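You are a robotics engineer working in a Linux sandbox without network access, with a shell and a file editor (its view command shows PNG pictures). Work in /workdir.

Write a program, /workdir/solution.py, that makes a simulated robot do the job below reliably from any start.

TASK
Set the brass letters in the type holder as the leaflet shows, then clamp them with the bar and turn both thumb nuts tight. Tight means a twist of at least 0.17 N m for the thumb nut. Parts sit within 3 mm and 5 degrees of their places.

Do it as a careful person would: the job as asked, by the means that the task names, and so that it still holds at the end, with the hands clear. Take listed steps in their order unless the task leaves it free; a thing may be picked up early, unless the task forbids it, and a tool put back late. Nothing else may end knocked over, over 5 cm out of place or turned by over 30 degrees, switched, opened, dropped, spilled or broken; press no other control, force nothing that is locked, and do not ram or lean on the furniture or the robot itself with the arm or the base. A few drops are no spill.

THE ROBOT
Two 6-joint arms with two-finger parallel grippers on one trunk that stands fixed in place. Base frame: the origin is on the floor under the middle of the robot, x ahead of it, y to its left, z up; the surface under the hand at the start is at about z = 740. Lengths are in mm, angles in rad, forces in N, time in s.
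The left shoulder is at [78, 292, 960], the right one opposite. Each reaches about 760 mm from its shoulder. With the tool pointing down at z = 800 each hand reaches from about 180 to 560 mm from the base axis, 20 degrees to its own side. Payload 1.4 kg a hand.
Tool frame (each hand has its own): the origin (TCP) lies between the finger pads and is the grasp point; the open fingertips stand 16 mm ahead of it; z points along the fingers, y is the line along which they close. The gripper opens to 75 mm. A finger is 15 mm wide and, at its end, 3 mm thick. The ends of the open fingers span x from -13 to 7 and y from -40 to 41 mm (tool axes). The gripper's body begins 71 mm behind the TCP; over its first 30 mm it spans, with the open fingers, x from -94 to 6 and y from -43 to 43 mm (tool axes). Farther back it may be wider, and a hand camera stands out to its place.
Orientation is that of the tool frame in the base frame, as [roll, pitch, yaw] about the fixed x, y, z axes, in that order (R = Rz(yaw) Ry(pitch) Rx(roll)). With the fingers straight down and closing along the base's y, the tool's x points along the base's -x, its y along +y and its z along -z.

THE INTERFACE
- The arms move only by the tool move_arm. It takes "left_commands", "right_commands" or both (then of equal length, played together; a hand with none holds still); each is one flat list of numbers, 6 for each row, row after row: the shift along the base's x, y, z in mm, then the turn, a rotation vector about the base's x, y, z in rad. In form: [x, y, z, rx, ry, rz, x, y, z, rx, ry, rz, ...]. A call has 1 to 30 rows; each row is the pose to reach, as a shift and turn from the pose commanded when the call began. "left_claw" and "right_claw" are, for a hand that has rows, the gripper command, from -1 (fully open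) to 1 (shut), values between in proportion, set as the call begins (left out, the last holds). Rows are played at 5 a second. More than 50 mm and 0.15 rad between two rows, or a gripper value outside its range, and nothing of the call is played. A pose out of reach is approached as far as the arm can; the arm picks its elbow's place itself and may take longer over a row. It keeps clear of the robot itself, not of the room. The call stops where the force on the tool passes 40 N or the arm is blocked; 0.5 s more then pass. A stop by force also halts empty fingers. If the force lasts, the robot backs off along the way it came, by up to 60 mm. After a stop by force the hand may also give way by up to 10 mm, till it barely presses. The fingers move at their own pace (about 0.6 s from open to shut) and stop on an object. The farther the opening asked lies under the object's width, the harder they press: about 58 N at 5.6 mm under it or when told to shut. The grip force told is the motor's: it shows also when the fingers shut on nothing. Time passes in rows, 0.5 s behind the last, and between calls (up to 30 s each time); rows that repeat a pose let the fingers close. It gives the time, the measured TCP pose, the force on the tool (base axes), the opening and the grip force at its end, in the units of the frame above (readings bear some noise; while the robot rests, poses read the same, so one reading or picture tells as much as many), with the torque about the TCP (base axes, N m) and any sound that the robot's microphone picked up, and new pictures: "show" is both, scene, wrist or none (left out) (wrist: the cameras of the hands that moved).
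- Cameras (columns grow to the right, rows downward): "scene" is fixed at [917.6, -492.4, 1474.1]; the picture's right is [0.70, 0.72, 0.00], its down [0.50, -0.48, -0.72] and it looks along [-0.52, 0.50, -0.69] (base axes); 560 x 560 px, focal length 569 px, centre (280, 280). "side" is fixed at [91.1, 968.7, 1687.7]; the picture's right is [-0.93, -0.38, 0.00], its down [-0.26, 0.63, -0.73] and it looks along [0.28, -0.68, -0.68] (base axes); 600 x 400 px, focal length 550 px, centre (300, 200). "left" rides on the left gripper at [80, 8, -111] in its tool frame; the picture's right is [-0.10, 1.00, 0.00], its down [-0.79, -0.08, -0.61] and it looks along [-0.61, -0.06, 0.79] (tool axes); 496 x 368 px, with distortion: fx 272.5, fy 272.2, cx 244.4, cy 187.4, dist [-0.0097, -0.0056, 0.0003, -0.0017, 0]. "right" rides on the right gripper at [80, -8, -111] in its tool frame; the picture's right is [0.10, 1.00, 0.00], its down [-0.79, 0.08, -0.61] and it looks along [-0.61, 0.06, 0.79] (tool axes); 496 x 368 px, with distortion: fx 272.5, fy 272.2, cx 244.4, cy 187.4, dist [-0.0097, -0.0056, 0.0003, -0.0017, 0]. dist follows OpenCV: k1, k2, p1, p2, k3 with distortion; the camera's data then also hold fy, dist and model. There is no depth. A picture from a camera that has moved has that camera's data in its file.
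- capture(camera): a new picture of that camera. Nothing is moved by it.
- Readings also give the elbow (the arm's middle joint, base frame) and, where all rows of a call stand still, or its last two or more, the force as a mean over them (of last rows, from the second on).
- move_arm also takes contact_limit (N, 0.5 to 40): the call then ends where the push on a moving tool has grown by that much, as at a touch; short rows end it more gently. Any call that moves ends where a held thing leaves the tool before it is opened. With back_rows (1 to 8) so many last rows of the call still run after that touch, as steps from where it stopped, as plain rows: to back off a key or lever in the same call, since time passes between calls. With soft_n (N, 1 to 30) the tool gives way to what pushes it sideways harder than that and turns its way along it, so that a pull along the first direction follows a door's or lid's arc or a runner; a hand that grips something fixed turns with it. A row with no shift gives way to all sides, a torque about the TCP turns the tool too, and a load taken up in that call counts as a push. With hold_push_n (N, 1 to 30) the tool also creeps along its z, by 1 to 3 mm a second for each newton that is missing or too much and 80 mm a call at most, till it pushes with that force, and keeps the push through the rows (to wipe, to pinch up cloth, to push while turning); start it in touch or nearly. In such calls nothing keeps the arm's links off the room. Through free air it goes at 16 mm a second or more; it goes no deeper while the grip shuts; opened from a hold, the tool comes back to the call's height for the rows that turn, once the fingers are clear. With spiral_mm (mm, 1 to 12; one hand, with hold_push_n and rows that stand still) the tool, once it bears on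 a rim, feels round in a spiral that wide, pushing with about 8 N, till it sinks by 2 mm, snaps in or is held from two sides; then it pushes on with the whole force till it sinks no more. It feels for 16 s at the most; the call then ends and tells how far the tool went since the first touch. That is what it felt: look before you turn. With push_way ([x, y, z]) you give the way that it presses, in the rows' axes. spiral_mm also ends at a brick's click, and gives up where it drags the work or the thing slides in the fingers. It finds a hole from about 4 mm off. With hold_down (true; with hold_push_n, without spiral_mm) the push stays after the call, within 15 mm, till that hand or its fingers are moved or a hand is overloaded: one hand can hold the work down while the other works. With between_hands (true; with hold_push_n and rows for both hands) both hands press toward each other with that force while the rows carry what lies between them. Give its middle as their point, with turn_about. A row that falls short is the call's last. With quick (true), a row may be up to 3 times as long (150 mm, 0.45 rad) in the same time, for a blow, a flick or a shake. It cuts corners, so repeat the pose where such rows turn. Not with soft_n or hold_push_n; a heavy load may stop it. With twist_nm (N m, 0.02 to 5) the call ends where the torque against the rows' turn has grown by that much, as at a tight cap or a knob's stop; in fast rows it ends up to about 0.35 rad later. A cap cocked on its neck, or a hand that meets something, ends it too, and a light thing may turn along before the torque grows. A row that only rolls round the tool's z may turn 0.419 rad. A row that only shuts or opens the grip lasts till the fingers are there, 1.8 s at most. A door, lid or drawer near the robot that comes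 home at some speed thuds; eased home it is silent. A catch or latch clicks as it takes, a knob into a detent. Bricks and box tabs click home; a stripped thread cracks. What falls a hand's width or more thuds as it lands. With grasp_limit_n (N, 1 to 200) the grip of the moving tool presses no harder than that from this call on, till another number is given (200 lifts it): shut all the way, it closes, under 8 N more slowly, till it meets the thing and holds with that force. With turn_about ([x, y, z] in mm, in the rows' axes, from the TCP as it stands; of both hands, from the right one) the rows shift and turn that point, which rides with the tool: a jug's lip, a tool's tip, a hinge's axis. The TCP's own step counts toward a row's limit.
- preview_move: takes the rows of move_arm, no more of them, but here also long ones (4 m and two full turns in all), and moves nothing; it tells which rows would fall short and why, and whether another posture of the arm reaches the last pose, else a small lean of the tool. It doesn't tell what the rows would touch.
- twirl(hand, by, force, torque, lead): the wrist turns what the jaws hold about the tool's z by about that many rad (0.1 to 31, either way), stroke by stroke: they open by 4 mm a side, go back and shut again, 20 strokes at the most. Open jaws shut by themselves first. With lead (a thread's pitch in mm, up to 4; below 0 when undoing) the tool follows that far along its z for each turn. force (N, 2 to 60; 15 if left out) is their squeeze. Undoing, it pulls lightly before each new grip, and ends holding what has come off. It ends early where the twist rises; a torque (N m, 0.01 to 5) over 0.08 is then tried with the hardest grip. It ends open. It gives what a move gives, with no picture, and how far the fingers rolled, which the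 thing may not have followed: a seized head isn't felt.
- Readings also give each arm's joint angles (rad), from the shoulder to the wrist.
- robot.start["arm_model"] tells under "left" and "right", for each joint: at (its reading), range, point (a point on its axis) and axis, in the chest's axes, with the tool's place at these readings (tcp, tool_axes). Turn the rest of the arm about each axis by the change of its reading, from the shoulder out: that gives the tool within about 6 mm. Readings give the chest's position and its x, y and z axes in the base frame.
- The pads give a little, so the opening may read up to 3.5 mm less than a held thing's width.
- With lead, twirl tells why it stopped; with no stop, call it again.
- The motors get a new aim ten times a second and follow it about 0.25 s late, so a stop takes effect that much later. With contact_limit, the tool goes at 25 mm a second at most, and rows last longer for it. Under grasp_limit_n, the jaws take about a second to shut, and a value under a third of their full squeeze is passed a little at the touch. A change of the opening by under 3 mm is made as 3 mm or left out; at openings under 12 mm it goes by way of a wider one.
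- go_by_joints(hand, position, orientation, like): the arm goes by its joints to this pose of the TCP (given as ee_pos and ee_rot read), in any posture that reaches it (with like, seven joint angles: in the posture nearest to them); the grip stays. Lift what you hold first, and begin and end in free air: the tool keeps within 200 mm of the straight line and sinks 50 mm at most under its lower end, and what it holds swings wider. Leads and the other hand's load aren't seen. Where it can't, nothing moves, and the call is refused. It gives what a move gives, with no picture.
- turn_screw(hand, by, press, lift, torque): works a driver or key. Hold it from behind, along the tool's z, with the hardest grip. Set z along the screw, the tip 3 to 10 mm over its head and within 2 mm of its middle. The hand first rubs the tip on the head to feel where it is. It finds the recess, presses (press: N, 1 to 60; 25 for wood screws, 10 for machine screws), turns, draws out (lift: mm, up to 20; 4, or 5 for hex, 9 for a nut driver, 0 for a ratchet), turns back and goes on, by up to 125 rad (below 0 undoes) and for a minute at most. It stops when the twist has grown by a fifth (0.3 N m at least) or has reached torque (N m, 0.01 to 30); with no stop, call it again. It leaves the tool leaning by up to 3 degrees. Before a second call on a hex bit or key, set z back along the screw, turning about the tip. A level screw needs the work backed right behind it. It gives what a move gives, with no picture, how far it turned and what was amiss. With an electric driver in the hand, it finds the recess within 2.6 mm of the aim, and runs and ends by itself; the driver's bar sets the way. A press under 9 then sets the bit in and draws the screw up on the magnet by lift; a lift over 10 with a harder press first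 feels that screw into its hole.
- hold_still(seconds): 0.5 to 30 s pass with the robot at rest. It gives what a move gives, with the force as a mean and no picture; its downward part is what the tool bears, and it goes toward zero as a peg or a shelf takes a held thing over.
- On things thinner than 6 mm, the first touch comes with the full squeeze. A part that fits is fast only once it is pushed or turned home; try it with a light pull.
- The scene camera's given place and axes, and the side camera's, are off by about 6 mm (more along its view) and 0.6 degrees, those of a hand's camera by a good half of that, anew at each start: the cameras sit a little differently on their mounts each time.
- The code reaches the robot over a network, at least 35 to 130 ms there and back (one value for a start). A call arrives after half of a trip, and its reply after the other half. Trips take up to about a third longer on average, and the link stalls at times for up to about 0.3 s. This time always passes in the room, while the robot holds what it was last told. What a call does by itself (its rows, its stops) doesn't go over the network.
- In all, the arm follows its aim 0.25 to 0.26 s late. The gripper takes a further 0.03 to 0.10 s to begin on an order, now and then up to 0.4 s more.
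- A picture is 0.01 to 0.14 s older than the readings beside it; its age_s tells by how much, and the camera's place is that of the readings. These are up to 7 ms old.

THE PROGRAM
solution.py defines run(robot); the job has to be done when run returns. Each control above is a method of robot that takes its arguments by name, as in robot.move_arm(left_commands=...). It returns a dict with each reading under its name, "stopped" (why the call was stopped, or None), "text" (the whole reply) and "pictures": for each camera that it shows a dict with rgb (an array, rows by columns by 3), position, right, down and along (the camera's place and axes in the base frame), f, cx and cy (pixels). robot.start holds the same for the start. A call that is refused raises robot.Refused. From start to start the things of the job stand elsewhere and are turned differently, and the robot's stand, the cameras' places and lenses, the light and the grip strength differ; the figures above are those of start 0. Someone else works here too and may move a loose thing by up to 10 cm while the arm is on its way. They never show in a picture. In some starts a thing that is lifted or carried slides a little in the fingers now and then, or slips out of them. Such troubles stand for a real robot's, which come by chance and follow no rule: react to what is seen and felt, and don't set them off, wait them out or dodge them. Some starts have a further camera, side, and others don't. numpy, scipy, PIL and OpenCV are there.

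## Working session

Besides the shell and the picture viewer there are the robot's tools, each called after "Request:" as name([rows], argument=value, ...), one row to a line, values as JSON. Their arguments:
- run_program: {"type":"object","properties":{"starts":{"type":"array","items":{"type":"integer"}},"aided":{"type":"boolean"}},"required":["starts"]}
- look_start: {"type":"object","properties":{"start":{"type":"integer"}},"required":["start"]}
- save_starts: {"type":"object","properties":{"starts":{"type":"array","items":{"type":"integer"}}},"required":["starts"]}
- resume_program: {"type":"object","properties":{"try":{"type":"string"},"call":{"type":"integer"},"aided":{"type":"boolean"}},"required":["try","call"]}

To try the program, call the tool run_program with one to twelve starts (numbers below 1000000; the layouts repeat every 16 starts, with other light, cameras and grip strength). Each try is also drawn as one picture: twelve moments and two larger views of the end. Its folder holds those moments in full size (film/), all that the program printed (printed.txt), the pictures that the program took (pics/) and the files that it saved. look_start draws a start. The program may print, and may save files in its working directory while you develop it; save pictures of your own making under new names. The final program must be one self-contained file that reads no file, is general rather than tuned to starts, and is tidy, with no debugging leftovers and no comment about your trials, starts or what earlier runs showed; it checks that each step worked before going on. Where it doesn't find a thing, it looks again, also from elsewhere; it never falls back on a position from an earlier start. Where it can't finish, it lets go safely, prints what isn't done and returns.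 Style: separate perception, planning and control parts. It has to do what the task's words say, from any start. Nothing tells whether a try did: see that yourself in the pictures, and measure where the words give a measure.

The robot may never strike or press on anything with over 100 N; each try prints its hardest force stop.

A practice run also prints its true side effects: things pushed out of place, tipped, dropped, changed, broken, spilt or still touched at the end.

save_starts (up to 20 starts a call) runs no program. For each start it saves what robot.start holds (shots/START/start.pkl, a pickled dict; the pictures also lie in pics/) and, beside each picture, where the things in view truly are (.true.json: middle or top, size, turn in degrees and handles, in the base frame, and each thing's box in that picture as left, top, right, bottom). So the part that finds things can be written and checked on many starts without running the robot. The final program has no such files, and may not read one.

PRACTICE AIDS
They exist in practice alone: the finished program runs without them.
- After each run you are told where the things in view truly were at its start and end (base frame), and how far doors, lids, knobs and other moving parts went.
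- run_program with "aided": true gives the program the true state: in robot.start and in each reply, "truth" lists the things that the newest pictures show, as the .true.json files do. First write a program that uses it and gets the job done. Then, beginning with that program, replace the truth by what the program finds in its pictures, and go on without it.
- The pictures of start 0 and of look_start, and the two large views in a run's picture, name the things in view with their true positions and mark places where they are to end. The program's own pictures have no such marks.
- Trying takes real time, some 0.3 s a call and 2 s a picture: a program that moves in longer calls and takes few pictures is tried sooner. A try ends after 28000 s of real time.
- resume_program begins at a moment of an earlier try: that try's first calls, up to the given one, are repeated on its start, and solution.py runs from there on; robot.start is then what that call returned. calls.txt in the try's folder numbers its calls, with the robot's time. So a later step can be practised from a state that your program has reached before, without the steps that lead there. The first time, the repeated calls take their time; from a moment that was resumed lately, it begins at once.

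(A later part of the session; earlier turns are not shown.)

```bash
cd /workdir && cat src/50_space.py src/55_route.py src/60_grasp.py
```

```text
# ======================================================================================
# Planning: free space
# ======================================================================================

CRUISE = TABLE + 62  # above this height nothing loose stands on the table


def box(place, low, high):
    """A box given by its extent in a frame: pose of its middle and half sizes."""
    low, high = np.array(low, float), np.array(high, float)
    return place @ pose((low + high) / 2), (high - low) / 2


def corners(solid):
    return carry(solid[0], grid([-1, 1], [-1, 1], [-1, 1]) * solid[1])


def depth_in(points, solid):
    """Signed distance of points from a box."""
    over = abs((points - solid[0][:3, 3]) @ solid[0][:3, :3]) - solid[1]
    return norm(np.maximum(over, 0)) + np.minimum(over.max(-1), 0)


def hand_points(opening):
    """Balls (x, y, z, radius; tool frame) that stand for the fingers, the gripper and the camera."""
    balls = []
    for z in (15, 12, 9, 6, 3, 0, -5, -10, -22, -36, -50, -62):
        far, thick = np.interp(z, *FLARE) + 1, np.interp(z, (-62, -36, -10, 15), (30, 15, 8, 2))
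        xs = np.linspace(6, far, int((6 - far) / 14) + 2)
        for y in {opening / 2 + 1, opening / 2 + thick - 1}:
            balls.append(grid(xs, [-y, y], [z], [1 if z > -20 else 3]))
    balls.append(grid(np.linspace(-86, -2, 5), np.linspace(-36, 36, 4), [-80], [10]))
    balls.append(grid([-44], [0], [-115, -145, -175], [33]))
    balls.append(grid(np.linspace(0, 66, 5), [0], [-126], [9]))
    balls.append([[87, 0, -120, 22]])
    return np.vstack(balls)


class Space:
    """The obstacles round the hands, as boxes."""

    def __init__(self, solids):
        self.solids = list(solids)

    def distances(self, tools, balls, up_to=30.0):
        """For each tool pose, the distance of each of these balls from the nearest obstacle."""
        tools = np.asarray(tools)
        points = carry(tools.reshape(-1, 4, 4), balls[:, :3]).reshape(-1, 3)
        radius = np.tile(balls[:, 3], len(points) // len(balls))
        least = np.minimum(points[:, 2] - TABLE - radius, up_to)
        low = np.flatnonzero(points[:, 2] - radius < CRUISE + up_to)
        for solid in self.solids:
            span = corners(solid)
            near = low if span[:, 2].max() < CRUISE else np.arange(len(points))
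            for axis in range(3):
                apart = abs(points[near, axis] - solid[0][axis, 3]) - radius[near]
                near = near[apart < np.ptp(span[:, axis]) / 2 + up_to]
            least[near] = np.minimum(least[near], depth_in(points[near], solid) - radius[near])
        return least.reshape(*tools.shape[:-2], len(balls))

    def clearance(self, tools, balls):
        return self.distances(tools, balls).min(-1)

    def room(self, tools, opening):
        """The clearance of a hand at work; its body is to keep farther off than its fingertips."""
        balls = hand_points(opening)
        return (self.distances(tools, balls, 18.0) - 6.0 * (balls[:, 2] < -15)).min(-1)


def robot_solids(chains):
    """The plate that carries the arms, and the arms' feet."""
    solids = [box(np.eye(4), (-150, -440, 794), (157, 440, 859))]
    for chain in chains.values():
        for turn in (0, 45 * DEG):
            solids.append(box(pose(chain.base, turn * Z), (-48, -48, -100), (48, 48, 120)))
    return solids


def leaflet_solids(holder):
    """The leaflet stands behind the holder and leans away from it."""
    return [box(holder @ pose((146, 0, 0), 30 * DEG * Y), (0, -255, -20), (200, 180, 320))]


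def joint_line(a, b, step=0.085):
    """Joint path from a to b that starts and ends gently."""
    count = int(np.max(abs(b - a) * [1.3, 1.3, 1.1, 0.8, 0.8, 0.7]) / step * 1.3) + 3
    t = np.arange(1, count + 1) / count
    return a + np.outer(0.4 * t + 0.6 * t * t * (3 - 2 * t), b - a)


def plan_route(calibration, side, space, balls, start, goal):
    """Joint paths from start to goal that keep clear of everything, the best first."""
    chain = calibration.chains[side]
    ends = calibration.tool(side, np.array([start, goal]))
    ways = [[]]
    for shift in ((0, 0, 35), (0, 0, 80), (45, 0, 30), (80, 0, 70)):
        lifted = calibration.joints(side, shifted(ends, shift))
        lifted = [q for q in lifted if chain.slack(q) > 0.03]
        ways += [[q] for q in lifted] + [lifted]
    for azimuth in (start[0], (start[0] + goal[0]) / 2, goal[0]):
        middle = np.array([azimuth, 0.15, 1.65, 1.15, 0, (start[5] + goal[5]) / 2])
        ways += [way[:1] + [middle] + way[1:] for way in ways[:13:3]]
    needed = min(14.0, space.clearance(ends, balls).min() - 0.5)
    for way in ways:
        stops = [start, *way, goal]
        path = np.vstack([joint_line(a, b) for a, b in zip(stops, stops[1:])])
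        tools = calibration.tool(side, path)
        from_ends = norm(tools[:, None, :3, 3] - ends[:, :3, 3]).min(1)
        if (space.clearance(tools, balls) >= np.minimum(needed + 0.25 * np.maximum(from_ends - 15, 0), 16.0)).all():
            yield path


def plan_vantage(calibration, side, space, balls, q, target, distance, sight=-Z, yaw=None):
    """Joint angles from which the camera sees a target well, looking along `sight` if it can; best first."""
    chain, mount = calibration.chains[side], calibration.mount(side)
    yaws, pitches, rolls = (grid(np.arange(-180, 180, 15), np.arange(-45, 46, 10), np.arange(-45, 46, 15)) * DEG).T
    tools = pointing_down((0, 0, 0), yaws, pitches) @ spin(X, rolls)
    ray = unit(np.array([-0.33, 0, 1]))
    tools[:, :3, 3] = target - tools[:, :3, :3] @ (mount[:3, 3] + distance * ray)
    joints = calibration.joints(side, tools)
    cost = np.arccos(np.clip(tools[:, :3, :3] @ ray @ sight, -1, 1)) + 0.06 * np.nan_to_num(norm(joints - q))
    if yaw is not None:
        cost += 0.5 * abs(np.angle(np.exp(1j * (yaws - yaw))))
    order = [k for k in np.argsort(cost) if chain.slack(joints[k]) > 0.1 and joints[k, 2] > 0.55][:150]
    if not order:
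        return []
    low = (carry(tools[order], balls[:, :3])[..., 2] - balls[:, 3]).min(1)
    beam = np.c_[mount[:3, 3] + np.outer(np.arange(20, distance - 45, 10), ray), np.zeros(len(np.arange(20, distance - 45, 10)))]
    clear = (space.clearance(tools[order], balls) > 15) & (space.clearance(tools[order], beam) > 6)
    return joints[order][clear & (low > CRUISE - 8)]


# ======================================================================================
# Planning: grasps, and putting a part down on the way to take it anew
# ======================================================================================

LIFT = 46.0  # parts are approached and left straight upward, by this much
TIPPED = 15 * DEG  # a block let go at this tilt falls flat
SLOT_TILT = 10  # degrees: a block enters its slot with one edge of its foot first
MARGINS = ((2.5, 12.0), (0.0, 8.0))  # clearance, and opening beyond the part's width: as a rule, and at a pinch


def pad_points(step, low):
    """Points on the inner face of a finger."""
    points = grid(np.arange(6, -25, -step), [0], np.arange(15, low, -step))
    return points[points[:, 0] > np.interp(points[:, 2], *FLARE)]


def pinches(height, rise, pitches):
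    """Tool poses that take a flat thing at the origin from above, the fingers ending at a rise; and their costs."""
    tools = pointing_down(0 * Z, 0.0, np.multiply(pitches, DEG))
    pad = carry(tools, pad_points(1.0, 0))
    lowest = pad[..., 2].min(1) - 1
    bearing = pad[..., 2] - lowest[:, None] < height - rise
    middle = (pad[..., 0] * bearing).sum(1) / bearing.sum(1)
    return shifted(tools, np.c_[-middle, 0 * middle, rise - lowest]), (35 / bearing.sum(1)) ** 2


NUT_PINCHES = pinches(NUT_HEIGHT, 2.7, range(-90, 91, 10))
BAR_PINCHES = pinches(BAR_HEIGHT, 1.2, range(-55, 56, 5))


@lru_cache(maxsize=None)
def grasps_of(kind):
    """Ways to hold a part: tool poses in its frame, the widths between the pads, and their costs."""
    if kind not in WIDTHS:
        (ways, effort), yaws = (BAR_PINCHES, (-90, 90)) if kind == "bar" else (NUT_PINCHES, range(0, 360, 15))
        tools = (spin(Z, np.multiply(yaws, DEG))[:, None] @ ways).reshape(-1, 4, 4)
        return tools, np.full(len(tools), 2 * SHAPES[kind].corners[:, 0].max()), np.tile(effort, len(yaws))
    frames = [(pose(19 * Z, np.pi / 2 * Z), BODY_DEPTH), (pose(18 * Z), WIDTHS[kind]),
              (pose(TYPE_HEIGHT / 2 * Z, np.pi / 2 * X), TYPE_HEIGHT)]
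    flip, pitch, aside, deeper = grid((0, np.pi), range(-180, 180, 10), (-5, 0, 5), (-4, 0)).T
    ways = pointing_down(0 * Z, flip, pitch * DEG) @ pose(np.c_[aside, 0 * aside, deeper - TIP])
    tools = np.concatenate([frame @ ways for frame, _ in frames])
    widths = np.repeat([width for _, width in frames], len(ways))
    pad = carry(tools, pad_points(2.0, -12))
    area = 4 * np.any([((pad > low) & (pad < high)).all(-1) for low, high in SHAPES[kind].boxes], 0).sum(1)
    on_foot = ((pad[..., 2] < FOOT_HEIGHT + 3) & (abs(pad[..., 1]) < WIDTHS[kind] / 2 + 3)).any(1)
    keep = (area > 60) & ~(on_foot & (abs(tools[:, 0, 1]) > 0.5))
    return tools[keep], widths[keep], (45 / area[keep]) ** 2 + 0.15 * abs(tools[keep, 2, 1])


def strain(calibration, side, tools):
    """How awkward tool poses are for an arm; infinite where it cannot take them."""
    q = calibration.joints(side, tools)
    slack = calibration.chains[side].slack(q)
    stretch = np.nan_to_num(q[..., 2]) - 0.24
    cost = 0.4 * np.exp(-np.maximum(slack, 0) / 0.12) + 0.6 * np.exp(-np.maximum(stretch - 0.2, 0) / 0.2)
    return np.where((slack > 0.07) & (stretch > 0.24), cost, np.inf)


def standoff(tools):
    """Where a hand comes from and goes back to: straight up, but along its fingers close to the robot's plate."""
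    back = tools[..., :3, 2] / tools[..., 2:3, 2]
    return shifted(tools, LIFT * np.where(tools[..., :1, 3] < 220, back, Z))


def grasp_costs(world, thing, places, least, play, ways=None):
    """The cost of each grasp with each arm, for a part at each of these poses."""
    grasps, widths = (ways or grasps_of(thing.kind))[:2]
    space, walls = world.space([thing]), Space(robot_solids(world.chains))
    tools = np.asarray(places)[:, None] @ grasps
    costs = np.full((len(tools), len(SIDES), len(grasps)), np.inf)
    at, which = np.nonzero(tools[..., 2, 2] < -np.cos(57 * DEG))
    tools = np.array([tools[at, which], standoff(tools[at, which])])
    strains = np.array([strain(world.calibration, side, tools).max(0) for side in SIDES]).T
    for width in set(widths):
        some = (widths[which] == width) & np.isfinite(strains).any(1)
        if some.any():
            low, high = tools[:, some]
            room = np.minimum(space.room(low, width + play), walls.room(high, width + play))
            cost = 0.5 * np.exp(-np.maximum(room, 0) / 3) + 0.25 * np.arccos(np.minimum(-low[:, 2, 2], 1)) ** 2
            costs[at[some], :, which[some]] = strains[some] + np.where(room > least, cost, np.inf)[:, None]
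    return costs


def free_spots(world, thing):
    """Points on the table or a tray with room round them, near each arm and between both."""
    spots = grid(np.arange(255, 480, 20), np.arange(-420, 421, 20), [TABLE])
    spots = spots[carry(inv(world.holder), spots)[:, 0] > -195]
    room = np.full(len(spots), 90.0)
    for index, half in enumerate((HOLDER_HALF, TRAY_HALF, TRAY_HALF)):
        depth = depth_in(spots, box(world.calibration.fixture(index), (*np.negative(half), -200), (*half, 200)))
        room = np.minimum(room, abs(depth) + 20 if index else depth)
        spots[depth < 0, 2] = FELT
    for solid in world.space([thing]).solids:
        if TABLE + 12 < corners(solid)[:, 2].max() < CRUISE:
            room = np.minimum(room, depth_in(spots + 8 * Z, solid))
    chosen = []
    for anchor in ((300, 0), (340, 0), (350, 200), (350, -200)):
        apart = np.min([norm(spots - spot) for spot in chosen + [0 * Z]], 0)
        merit = np.where((room > 45) & (apart > 50), room - 0.3 * norm(spots[:, :2] - anchor), -np.inf)
        if np.isfinite(merit.max()):
            chosen.append(spots[np.argmax(merit)])
    return chosen


def releases(thing):
    """The tilts at which a part can be let go on its way; one that is turned over may fall the last bit."""
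    rest = int(np.argmax(RESTS[:, 2, :3] @ thing.pose[2, :3]))
    if thing.kind == "nut" and not thing.upright:
        return pose(turn=[0 * X, 2 * TIPPED * X, np.pi * X])
    if rest == 0:
        return RESTS[:1]
    if rest == 5:
        return pose(turn=[(np.pi / 2 + TIPPED) * X, (LEAN + TIPPED) * Y, np.pi * X])
    return np.array([RESTS[rest], spin(unit(gap(RESTS[rest], RESTS[0])[3:]), TIPPED), RESTS[0]])


def stopovers(world, thing, rests):
    """Poses of a part with these tilts on the free spots."""
    turns = (spin(Z, np.arange(0, 360, 20 if thing.kind in WIDTHS else 30) * DEG)[:, None] @ rests).reshape(-1, 4, 4)
    return np.reshape([resting(thing.kind, turns, spot, spot[2]) for spot in free_spots(world, thing)], (-1, 4, 4))


@dataclass
class Move:
    """One pick and place, and the cost of the whole way of which it is the first step."""

    thing: Thing
    side: str
    grasp: np.ndarray
    width: float
    play: float
    target: np.ndarray
    last: bool
    cost: float


def plan_move(world, thing, goals, goal_costs):
    """The first move of the cheapest way to bring a part to one of its goal poses; None if there is none."""
    grasps, widths, effort = grasps_of(thing.kind)
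    for penalty, (least, play) in enumerate(MARGINS):
        taking = grasp_costs(world, thing, [thing.pose], least, play)[0] + 1 + effort + penalty
        for side, grasp in thing.barred:
            taking[SIDES.index(side), norm(gap(grasps, grasp)[:, 3:]) < 5 * DEG] = np.inf
        places, ending = goals, goal_costs
        if np.isfinite(taking.min()) and (taking + ending).min() > 2.6 + penalty and thing.kind != "bar":
            stops = stopovers(world, thing, releases(thing))
            costs = grasp_costs(world, thing, stops, least + 1, play)
            places = np.concatenate([goals, stops])
            for _ in range(3):
                onward = (costs + 1 + effort + ending.min(0)).min((1, 2))
                ending = np.concatenate([goal_costs, costs + onward[:, None, None]])
        total = taking + ending
        place, arm, k = np.unravel_index(np.argmin(total), total.shape)
        if np.isfinite(total.min()):
            return Move(thing, SIDES[arm], grasps[k], widths[k], play, places[place], place < len(goals), total.min())
    return None


def plan_aside(world, side, thing, hold, width):
    """For each free spot a pose in which a held part can be put down there, the best first."""
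    stops = stopovers(world, thing, releases(thing))
    costs = grasp_costs(world, thing, stops, 0.5, 8.0, (inv(hold)[None], np.array([width])))[:, SIDES.index(side), 0]
    costs = costs + 1 - stops[:, 2, 2] + norm(stops[:, :3, 3] - thing.middle) / 1000
    chosen = []
    for k in np.argsort(costs):
        if np.isfinite(costs[k]) and all(norm((stops[k] - other)[:2, 3]) > 35 for other in chosen):
            chosen.append(stops[k])
    return chosen


def plan_away(world, thing):
    """The next move toward standing a part upright on a free spot, where it is easy to see and to take."""
    goals = stopovers(world, thing, RESTS[:1] if thing.kind in WIDTHS else releases(thing))
    return plan_move(world, thing, goals, grasp_costs(world, thing, goals, 2.0, 9.0))


def plan_search(world, centre):
    """Points from above which the whole table is seen, the nearest to a centre first."""
    spots = carry(world.holder, grid(np.arange(-170, 200, 120), np.arange(-480, 481, 160), [20]))
    spots = spots[world.on_table(spots) & (spots[:, 0] > 200)]
    return [centre * (1, 1, 0) + (TABLE + 20) * Z, *spots[np.argsort(norm(spots - centre))]]


def slot_places(word, side, half):
    """The letters of a word, each with its pose in the holder when its row is closed up."""
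    ends = np.cumsum([WIDTHS[letter] for letter in word]) - half
    x = side * (SLOT_INNER + SLOT_OUTER) / 2
    return [(letter, pose((x, end - WIDTHS[letter] / 2, FLOOR))) for letter, end in zip(word, ends)]


def in_slot(world, goal, x, y, z, tilt=0.0, away=0.0):
    """A block's pose near its goal: shifted, its top leaning toward the robot and away from its neighbour."""
    axes = world.holder[:3, :3]
    return nudge(goal, np.r_[axes @ (x, y, z), axes @ (-away * DEG, -tilt * DEG, 0)])


def plan_letter(world, thing, place):
    """The next move toward setting a block in its slot, held so that the fingers stay off its neighbours."""
    goals = world.holder @ place @ spin(Z, np.array([0, np.pi][:1 + (thing.kind in "OI")]))
    costs = np.maximum(grasp_costs(world, thing, goals, 1.2, 0.0),
                       grasp_costs(world, thing, in_slot(world, goals, 0, 3, RAIL - FLOOR, SLOT_TILT), 0.5, 0.0))
    costs[..., abs(grasps_of(thing.kind)[0][:, 0, 1]) < 0.5] = np.inf
    return plan_move(world, thing, goals, costs)



# ======================================================================================
# Planning: the bar and the nuts
# ======================================================================================

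BAR_DROP = 2.5  # the fingers do not fit between the rows, so the bar is let go this far over the studs


def plan_bar(world, bar):
    """The move that brings the bar, held at its middle, over the studs."""
    goals = world.holder @ pose((STUD_TOP + BAR_DROP) * Z) @ spin(Z, np.array([0, np.pi]))
    return plan_move(world, bar, goals, grasp_costs(world, bar, goals, 0.5, 8.0))


def plan_bar_end(world, bar, end):
    """A move that takes the bar beyond the rows, by the hole over one stud, and brings it down."""
    ways, widths, effort = grasps_of("bar")
    hole, goal = STUDS[end], world.holder @ pose(BAR_SEAT * Z)
    spots = np.outer([0.86, 0.9, 0.95, 1.0], hole) + 0.8 * Z
    grasps = (pose(spots)[:, None] @ ways).reshape(-1, 4, 4)
    effort = (effort + norm(spots - hole)[:, None] / 200).ravel()
    costs = grasp_costs(world, bar, [bar.pose, goal], 0.3, 8.0, (grasps, np.resize(widths, len(grasps)))).max(0) + effort
    for side, grasp in bar.barred:
        costs[SIDES.index(side), norm(gap(grasps, grasp)[:, 3:]) < 3 * DEG] += 1
    arm, k = np.unravel_index(np.argmin(costs), costs.shape)
    return Move(bar, SIDES[arm], grasps[k], widths[0], 8.0, goal, True, costs[arm, k]) if np.isfinite(costs.min()) else None


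@dataclass
class Stroke:
    """A clockwise turn of a nut on its stud: the hold, the yaw at which it begins, and its angle."""

    side: str
    stud: np.ndarray
    pinch: np.ndarray
    yaw: float
    angle: float
    cost: float

    def tool(self, height, turned=0.0):
        """The tool's pose with the nut's underside at this height over the holder's base."""
        return shifted(self.stud, np.multiply.outer(height, Z)) @ spin(Z, self.yaw - np.asarray(turned)) @ self.pinch


def plan_strokes(world, end, without):
    """For each arm, and each way to pinch a nut, the longest stroke on a stud."""
    stud, step = world.holder @ pose(STUDS[end]), 10 * DEG
    ways, effort = NUT_PINCHES
    heights = pose(np.outer([CLAMPED + 1, STUD_TOP], Z))
    tools = stud @ heights[:, None, None] @ spin(Z, -step * np.arange(36)) @ ways[:, None]
    upright = ways[:, 2, 2] < -np.cos(45 * DEG)
    free = np.zeros(tools.shape[1:3], bool)
    free[upright] = world.space(without).room(tools[:, upright], 2 * NUT_RADIUS + 10).min(0) > 1.5
    strokes = []
    for side in SIDES:
        costs = np.where(free, strain(world.calibration, side, tools).max(0), np.inf)
        starts = strain(world.calibration, side, standoff(tools[1]))
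        worst = np.maximum.accumulate([np.roll(costs, -k, 1) for k in range(19)])[3:]
        worst = np.maximum(worst, starts) + 9 / np.arange(3, 19)[:, None, None]
        best = [np.unravel_index(np.argmin(worst[:, way]), worst[:, way].shape) for way in range(len(ways))]
        strokes.append([Stroke(side, stud, ways[way], -step * first, step * (steps + 3),
                               worst[steps, way, first] + effort[way] + 1 + ways[way, 2, 2])
                        for way, (steps, first) in enumerate(best)])
    return strokes


def plan_nut(world, nut, end):
    """The next move toward having a nut in the fingers at the start of a stroke, and that stroke."""
    strokes, grasps = plan_strokes(world, end, [nut]), grasps_of("nut")[0]
    costs = np.array([np.resize([stroke.cost for stroke in row], len(grasps)) for row in strokes])
    move = plan_move(world, nut, strokes[0][0].stud[None], (costs - min(costs.min(), 9))[None])
    if not move:
        return None, None
    row = strokes[SIDES.index(move.side)]
    return move, row[np.argmin(norm(gap(grasps, move.grasp))) % len(row)]
```

```bash
cd /workdir && cat src/70_hand.py src/80_skills.py
```

```text
# ======================================================================================
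# Control: one arm with soft, sticking joints
# ======================================================================================


class Interrupted(Exception):
    """A step did not go as meant; the job looks at things anew."""


class Hand:
    """Moves one arm along joint paths, making up for its friction, and takes its pictures."""

    STIFFNESS = np.array([80.0, 80, 80, 10, 10, 10])  # N m / rad
    SAG = np.array([0, -0.17, -0.18, 0, 0, 0]) * DEG
    SWAY = np.array([1, 1, -1, 1, 1, 1])

    def __init__(self, robot, side, chain, calibration):
        self.robot, self.side, self.chain, self.calibration = robot, side, chain, calibration
        self.read(robot.start)
        self.aim = chain.tool(self.q)  # the pose last commanded, as far as it is known
        self.aim_known = False
        self.stickiness = np.ones(6)
        self.lash = np.zeros(6)
        self.bias = np.eye(4)  # from the calibrated pose to the one last seen; good nearby only
        self.held, self.hold, self.width = None, np.eye(4), 0.0  # a part, its pose in the tool, its width

    def read(self, reply):
        get = lambda name: np.array(reply[f"{self.side}_{name}"], float)
        self.q = self.chain.joints(pose(get("ee_pos"), Rotation.from_euler("xyz", get("ee_rot")).as_rotvec()))
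        self.opening = float(get("opening"))
        self.reply = reply

    @property
    def tool(self):
        return self.bias @ self.calibration.tool(self.side, self.q, self.lash)

    def joints(self, tool):
        return self.calibration.joints(self.side, inv(self.bias) @ tool)

    def can_take(self, tools):
        return bool((self.chain.slack(self.joints(tools)) > 0.025).all())

    def balls(self, opening=None):
        """The hand and what it holds."""
        balls = hand_points(max(self.opening, opening or 0))
        if self.held is None:
            return balls
        points = carry(self.hold, SHAPES[self.held.kind].points[::5])
        return np.vstack([balls, np.c_[points, np.zeros(len(points))]])

    def friction(self, q):
        """How far each joint trails its command before it moves."""
        usual = np.broadcast_to([0.42, 0.25, 0.85, 0.78, 0.9, 0.7], np.shape(q)).copy()
        usual[..., 1] += 0.112 * abs(self.chain.mechanics(q)[2][..., 1])
        return usual * DEG * self.stickiness

    def lean(self, q, force=(0, 0, 0), torque=(0, 0, 0)):
        """How far the command must lie from q to bear the load and exert this force and torque."""
        load = WEIGHTS.get(self.held.kind, 0.9) if self.held else 0.0
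        wrench = np.r_[(np.asarray(force, float) + load * Z) / 1000, torque]
        return self.SAG + wrench @ self.chain.mechanics(q)[1] / self.STIFFNESS

    def _rows(self, tools):
        rows, last = gap(tools, self.aim), 0 * Z
        for row in rows:  # a turn goes on beyond half a circle without a jump
            last = row[3:] = min(row[3:], row[3:] - 2 * np.pi * unit(row[3:]), key=lambda turn: norm(turn - last))
        return [float(value) for value in rows.ravel()]

    def reaches(self, path):
        """Whether the robot would follow this joint path without meeting itself."""
        some = np.linspace(0, len(path) - 1, min(len(path), 30)).round().astype(int)
        try:
            reply = self.robot.preview_move(**{f"{self.side}_commands": self._rows(self.chain.tool(path[some]))})
        except self.robot.Refused:
            return False
        return "every row is in reach" in reply["text"]

    def play(self, commands, opening=None, **options):
        """Command these joint angles, one a row."""
        commands = np.clip(commands, self.chain.limits[:, 0] + 0.003, self.chain.limits[:, 1] - 0.003)
        tools, last = [], self.aim
        for tool in self.chain.tool(commands):
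            step = gap(tool, last)
            count = int(max(norm(step[:3]) / 48, norm(step[3:]) / 0.145)) + 1
            tools += [nudge(last, step * (k + 1) / count) for k in range(count)]
            last = tool
        if opening is not None:
            options[f"{self.side}_claw"] = float(np.clip(1 - 2 * opening / OPEN, -1, 1))
        for part in np.array_split(np.array(tools), (len(tools) + 29) // 30):
            self.read(self.robot.move_arm(**{f"{self.side}_commands": self._rows(part)}, **options))
            self.aim = part[-1]
            trouble = self.reply["stopped"] or next((text for text in ("out of reach", "short") if text in self.reply["text"]), None)
            if trouble:
                self.aim, self.aim_known = self.chain.tool(self.q + self.SAG), False
                raise Interrupted(f"the {self.side} arm stopped: {trouble}")

    def glide(self, path, opening=None, force=(0, 0, 0), free=True):
        """Follow a joint path, a point a row, leading each joint by its friction."""
        path = np.asarray(path)
        steps = np.diff(np.vstack([self.q, path]), axis=0)
        ahead = steps + np.vstack([steps[1:], 0 * steps[:1]])
        way = np.clip(ahead / (0.12 * DEG), -1, 1)
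        commands = path + self.lean(path[-1], force)
        led = commands + 0.85 * way * self.friction(path)
        self.play([*led, led[-1], led[-1], commands[-1]], opening)
        self.lash = np.where(abs(way[-1]) == 1, way[-1], self.lash)
        if free and self.aim_known and len(path) > 2:
            steady = (abs(way[-3:].sum(0)) == 3) & (abs(steps[-3:].sum(0)) > 1.5 * DEG)
            behind = (path[-1] - self.q) * way[-1] / self.friction(self.q)
            self.stickiness = np.clip(self.stickiness + 0.15 * steady * np.clip(behind, -0.5, 0.5), 0.65, 1.5)

    def shaken(self, q, rows, high=1.55, low=0.7, joints=1.0):
        """Commands that rock the joints about q, ever less, so that friction lets them find it."""
        swing = np.linspace(high, low, rows) * (-1.0) ** (np.arange(rows) // 2)
        return [*(q + swing[:, None] * self.SWAY * joints * self.friction(q)), q]

    def settle(self, q, rows=12, free=True):
        """Come to rest at q, from nearby."""
        self.play(self.shaken(q + self.lean(q), rows))
        self.lash = np.zeros(6)
        if free:
            error = gap(self.chain.tool(self.q), self.chain.tool(q))
            self.aim = nudge(self.aim, error * (0.25 if self.aim_known else 1.0))

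    def find_aim(self):
        """Learn, in free air, which pose the arm is commanded to."""
        while not self.aim_known:
            q = self.q
            self.settle(q, 20)
            self.aim_known = abs(self.q - q).max() < 0.6 * DEG

    def line(self, goals, step=12.0):
        """Joint path of straight moves through true tool poses."""
        start, tools = self.tool, []
        for goal in np.reshape(goals, (-1, 4, 4)):
            whole = gap(goal, start)
            count = int(max(norm(whole[:3]) / step, norm(whole[3:]) * 250 / step)) + 1
            tools.append(nudge(start, np.outer(np.arange(1, count + 1) / count, whole)))
            start = goal
        if not self.can_take(np.concatenate(tools)):
            raise Interrupted(f"the {self.side} arm does not reach that far")
        return self.joints(np.concatenate(tools))

    def go(self, goals, step=12.0, force=(0, 0, 0), free=True):
        self.glide(self.line(goals, step), force=force, free=free)

    def arrive(self, goal, within):
        """Go to a pose in free air and come to rest close to it."""
        self.go(goal)
        for rows in (8, 14):
            error = gap(goal, self.tool)
            if norm(error[:3]) + 20 * norm(error[3:]) > within:
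                self.settle(self.joints(goal), rows)

    def press(self, goal, force, rows=8, high=1.3):
        """Bear on what is in the way at a pose, with a force, shaking off the joints' friction."""
        q = self.line(goal)[-1]
        self.play(self.shaken(q + self.lean(q, force), rows, high))

    def twist(self):
        """The torque with which what the hand holds resists a clockwise turn."""
        return self.reply[f"{self.side}_ft_torque"][2]

    def relax(self):
        """Stop bearing on anything."""
        self.play([self.q + self.lean(self.q)] * 2)

    def grip(self, opening, force=200.0, rows=2):
        """Open or shut the fingers while the arm holds still."""
        self.read(self.robot.move_arm(**{f"{self.side}_commands": [0.0] * 6 * rows, "grasp_limit_n": force,
                                         f"{self.side}_claw": float(np.clip(1 - 2 * opening / OPEN, -1, 1))}))

    def picture(self):
        return self.robot.capture(camera=self.side)["pictures"][self.side]


# ======================================================================================
# Control: going about and looking
# ======================================================================================


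class Scout:
    """Moves the hands about the table, one at a time, and looks at things with them."""

    def __init__(self, robot):
        self.robot = robot
        self.world = World(robot.start)
        self.calibration = self.world.calibration
        self.hands = {side: Hand(robot, side, self.world.chains[side], self.calibration) for side in SIDES}
        self.out = set(SIDES)  # hands that are not parked
        self.surveyed, self.mishaps = False, 0

    def travel(self, hand, goals, opening=None):
        """Go to the first of these joint goals that has a clear route. Tells whether one had."""
        if len(goals):
            for side in self.out - {hand.side}:
                self.park(self.hands[side])
            self.out.add(hand.side)
        return self._move(hand, goals, opening)

    def _move(self, hand, goals, opening=None):
        space, balls = self.world.space(), hand.balls(opening)
        for goal in goals[:12]:
            routes = plan_route(self.calibration, hand.side, space, balls, hand.q, goal)
            for path, _ in zip(routes, range(4)):
                if hand.reaches(path):
                    hand.bias = np.eye(4)
                    hand.glide(path, opening)
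                    hand.find_aim()
                    return True
        return False

    def travel_to(self, hand, tool, opening=None):
        goal = self.calibration.joints(hand.side, tool)
        if not (hand.chain.slack(goal) > 0.025 and self.travel(hand, [goal], opening)):
            raise Interrupted(f"the {hand.side} arm finds no way there")

    def park(self, hand):
        outward = np.sign(hand.chain.base[1])
        rests = [pointing_down((290, y * outward, 960), turn * outward) for y, turn in ((420, 0.4), (480, 0.7))]
        if not self._move(hand, hand.chain.joints(np.array(rests)), OPEN):
            raise Interrupted(f"the {hand.side} arm finds no way to its rest")
        self.out.discard(hand.side)

    def look(self, hand, observe=True):
        """Take a picture, and learn from it where the hand, what it holds and the things round it are."""
        view, held = View(hand.picture(), hand.side, hand.opening), hand.held
        covers = self.world.pieces() + (pieces_of(held.kind, hand.tool @ hand.hold) if held else [])
        view.support = self.calibration.locate(view, hand.q, hand.lash, covers)
        hand.bias = view.tool @ inv(self.calibration.tool(hand.side, hand.q, hand.lash))
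        if held:
            held.pose = view.tool @ hand.hold
            view.held = self.world.find_held(view, held)
            if view.held:
                held.pose, hand.hold = view.held.pose, inv(view.tool) @ view.held.pose
            view.hidden |= view.paint(pieces_of(held.kind, held.pose), 4 if view.held else 16)
        if observe:
            self.world.observe(view)
        return view

    def look_at(self, hand, target, distance, sight=-Z, yaw=None, observe=True):
        """Go where the camera sees a point and take a picture; None if this hand cannot."""
        goals = plan_vantage(self.calibration, hand.side, self.world.space(), hand.balls(OPEN), hand.q,
                             np.asarray(target, float), distance, unit(np.asarray(sight, float)), yaw)
        return self.look(hand, observe) if self.travel(hand, goals, OPEN) else None

    def nearest_hands(self, point):
        return sorted(self.hands.values(), key=lambda hand: norm(hand.chain.base - point) - 60 * (hand.side in self.out))

    def peek(self, point, distance, sight=-Z, yaw=None):
        """Look at a point with whichever hand can."""
        views = (self.look_at(hand, point, distance + more, sight, yaw) for more in (0, 60) for hand in self.nearest_hands(point))
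        return next(filter(None, views), None)

    def inspect(self, thing):
        """Have one more close look at a thing whose face is unread: from above, or at one of its ends."""
        thing.looks += 1
        normal = thing.pose[:3, 2] * (1, 1, 0)
        if norm(normal) < 0.5:
            normal = carry(spin(Z, 2.1 * thing.looks), -X) * (thing.looks > 1)
        elif thing.looks % 2 == 0:
            normal = -normal
        self.peek(thing.middle, 170, -normal - 0.9 * Z)

    def survey(self):
        """Calibrate both hands, find the fixtures and go over the trays."""
        for side in SIDES[::-1]:
            self.learn_fingers(self.hands[side], self.find_holder(self.hands[side]))
        self.calibration.anchor()
        for side in SIDES:
            views = self.scan_tray(self.hands[side])
            if side == "right":
                self.world.find_bar(views)
            for view in views[::-1]:
                self.world.observe(view)
            for _ in range(3):
                for thing in [thing for thing in self.world.things if not thing.read]:
                    if thing in self.world.things and not thing.read and thing.looks < 3:
                        self.inspect(thing)
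        self.surveyed = True

    def find_holder(self, hand):
        """Find the holder by its red stripe, and calibrate this hand on it."""
        calibration, outward = self.calibration, np.sign(hand.chain.base[1])
        places = [np.array([x, y, TABLE]) for y in (-50, 150, -250) for x in (440, 540, 340)]
        place = self.world.holder[:3, 3] if calibration.known[0] else places.pop(0)
        middle = (STRIPE[0] + STRIPE[1]) / 2
        for attempt in range(14):
            sight = unit(np.array([0.45, -(0.25, 0.1, 0.4)[attempt % 3] * outward, -1]))
            goals = plan_vantage(calibration, hand.side, self.world.space(), hand.balls(), hand.q,
                                 place - (10 + 15 * (attempt % 2)) * X, 370, sight, 0.0)
            stripe = None
            if self.travel(hand, goals):
                view = View(hand.picture(), hand.side, hand.opening)
                calibration.foresee(view, hand.q, hand.lash)
                stripe = find_stripe(view)
            if stripe is None:
                place = places[attempt % len(places)]
                continue
            ends = view.on_level(stripe[0], TABLE + RAIL)
            yaw = heading(ends[1] - ends[0]) - np.pi / 2
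            place = carry(pose(ends.mean(0), yaw * Z), (-middle, 0, -RAIL))
            if stripe[1]:
                if not any(calibration.records.values()):
                    calibration.add_fixture(0, [*place[:2], yaw])
                hint = np.array([[middle, -STRIPE[2], RAIL], [middle, STRIPE[2], RAIL]]), stripe[0]
                if calibration.locate(view, hand.q, hand.lash, hint=hint) > 150:
                    break
        else:
            raise Interrupted("the type holder was not found")
        views = [view]
        for y, distance, sight, yaw in ((0, 300, (0.5, -0.3, -1), 0), (20, 270, (0.2, -0.6, -1), -45),
                                        (0, 220, (0.1, -0.5, -1), -90), (70, 240, (0.5, -0.1, -1), -60),
                                        (60, 220, (0.6, -0.2, -1), 25), (90, 260, (0.3, 0, -1), -10)):
            views.append(self.look_at(hand, carry(self.world.holder, (0, y * outward, RAIL)), distance,
                                      np.multiply(sight, (1, outward, 1)), yaw * outward * DEG, False))
        return [view for view in views if view]

    def scan_tray(self, hand):
        """Pictures that cover the tray on this hand's side and the table round it."""
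        calibration, outward = self.calibration, np.sign(hand.chain.base[1])
        index, views = 1 + SIDES.index(hand.side), []
        aside = lambda points: carry(inv(self.world.holder), points)[..., 1] * outward > HOLDER_HALF[1]
        for x, y, yaw in ((-30, 290, 0), (-100, 290, 20), (40, 290, -20), (-30, 400, 0), (-30, 220, 0)):
            if calibration.known[index]:
                break
            views.append(self.look_at(hand, carry(self.world.holder, (x, y * outward, 0)), 400, -Z, yaw * outward * DEG, False))
            found, share = find_patch([view for view in views if view], is_blue, np.array(FELT_HALF), FELT, 4.0, aside)
            if share > 0.6:
                calibration.add_fixture(index, found)
                views[-1] = self.look(hand, False)
        if not calibration.known[index]:
            raise Interrupted(f"the {hand.side} tray was not found")
        for x, y in ((-150, -90), (-150, 90), (-20, 100), (120, 90), (120, -90), (-20, -90)):
            target = carry(calibration.fixture(index), (x, y * outward, 20))
            views.append(self.look_at(hand, target, 270, -Z, 0.0, False))
        return [view for view in views if view]

    def learn_fingers(self, hand, views):
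        """The fingers stay dark while the background changes: fit the camera to their outline."""
        blend = copy(views[0])
        blend.rgb = np.percentile([view.rgb for view in views], 75, axis=0).astype(np.float32)
        return self.calibration.fit_fingers(blend)
```

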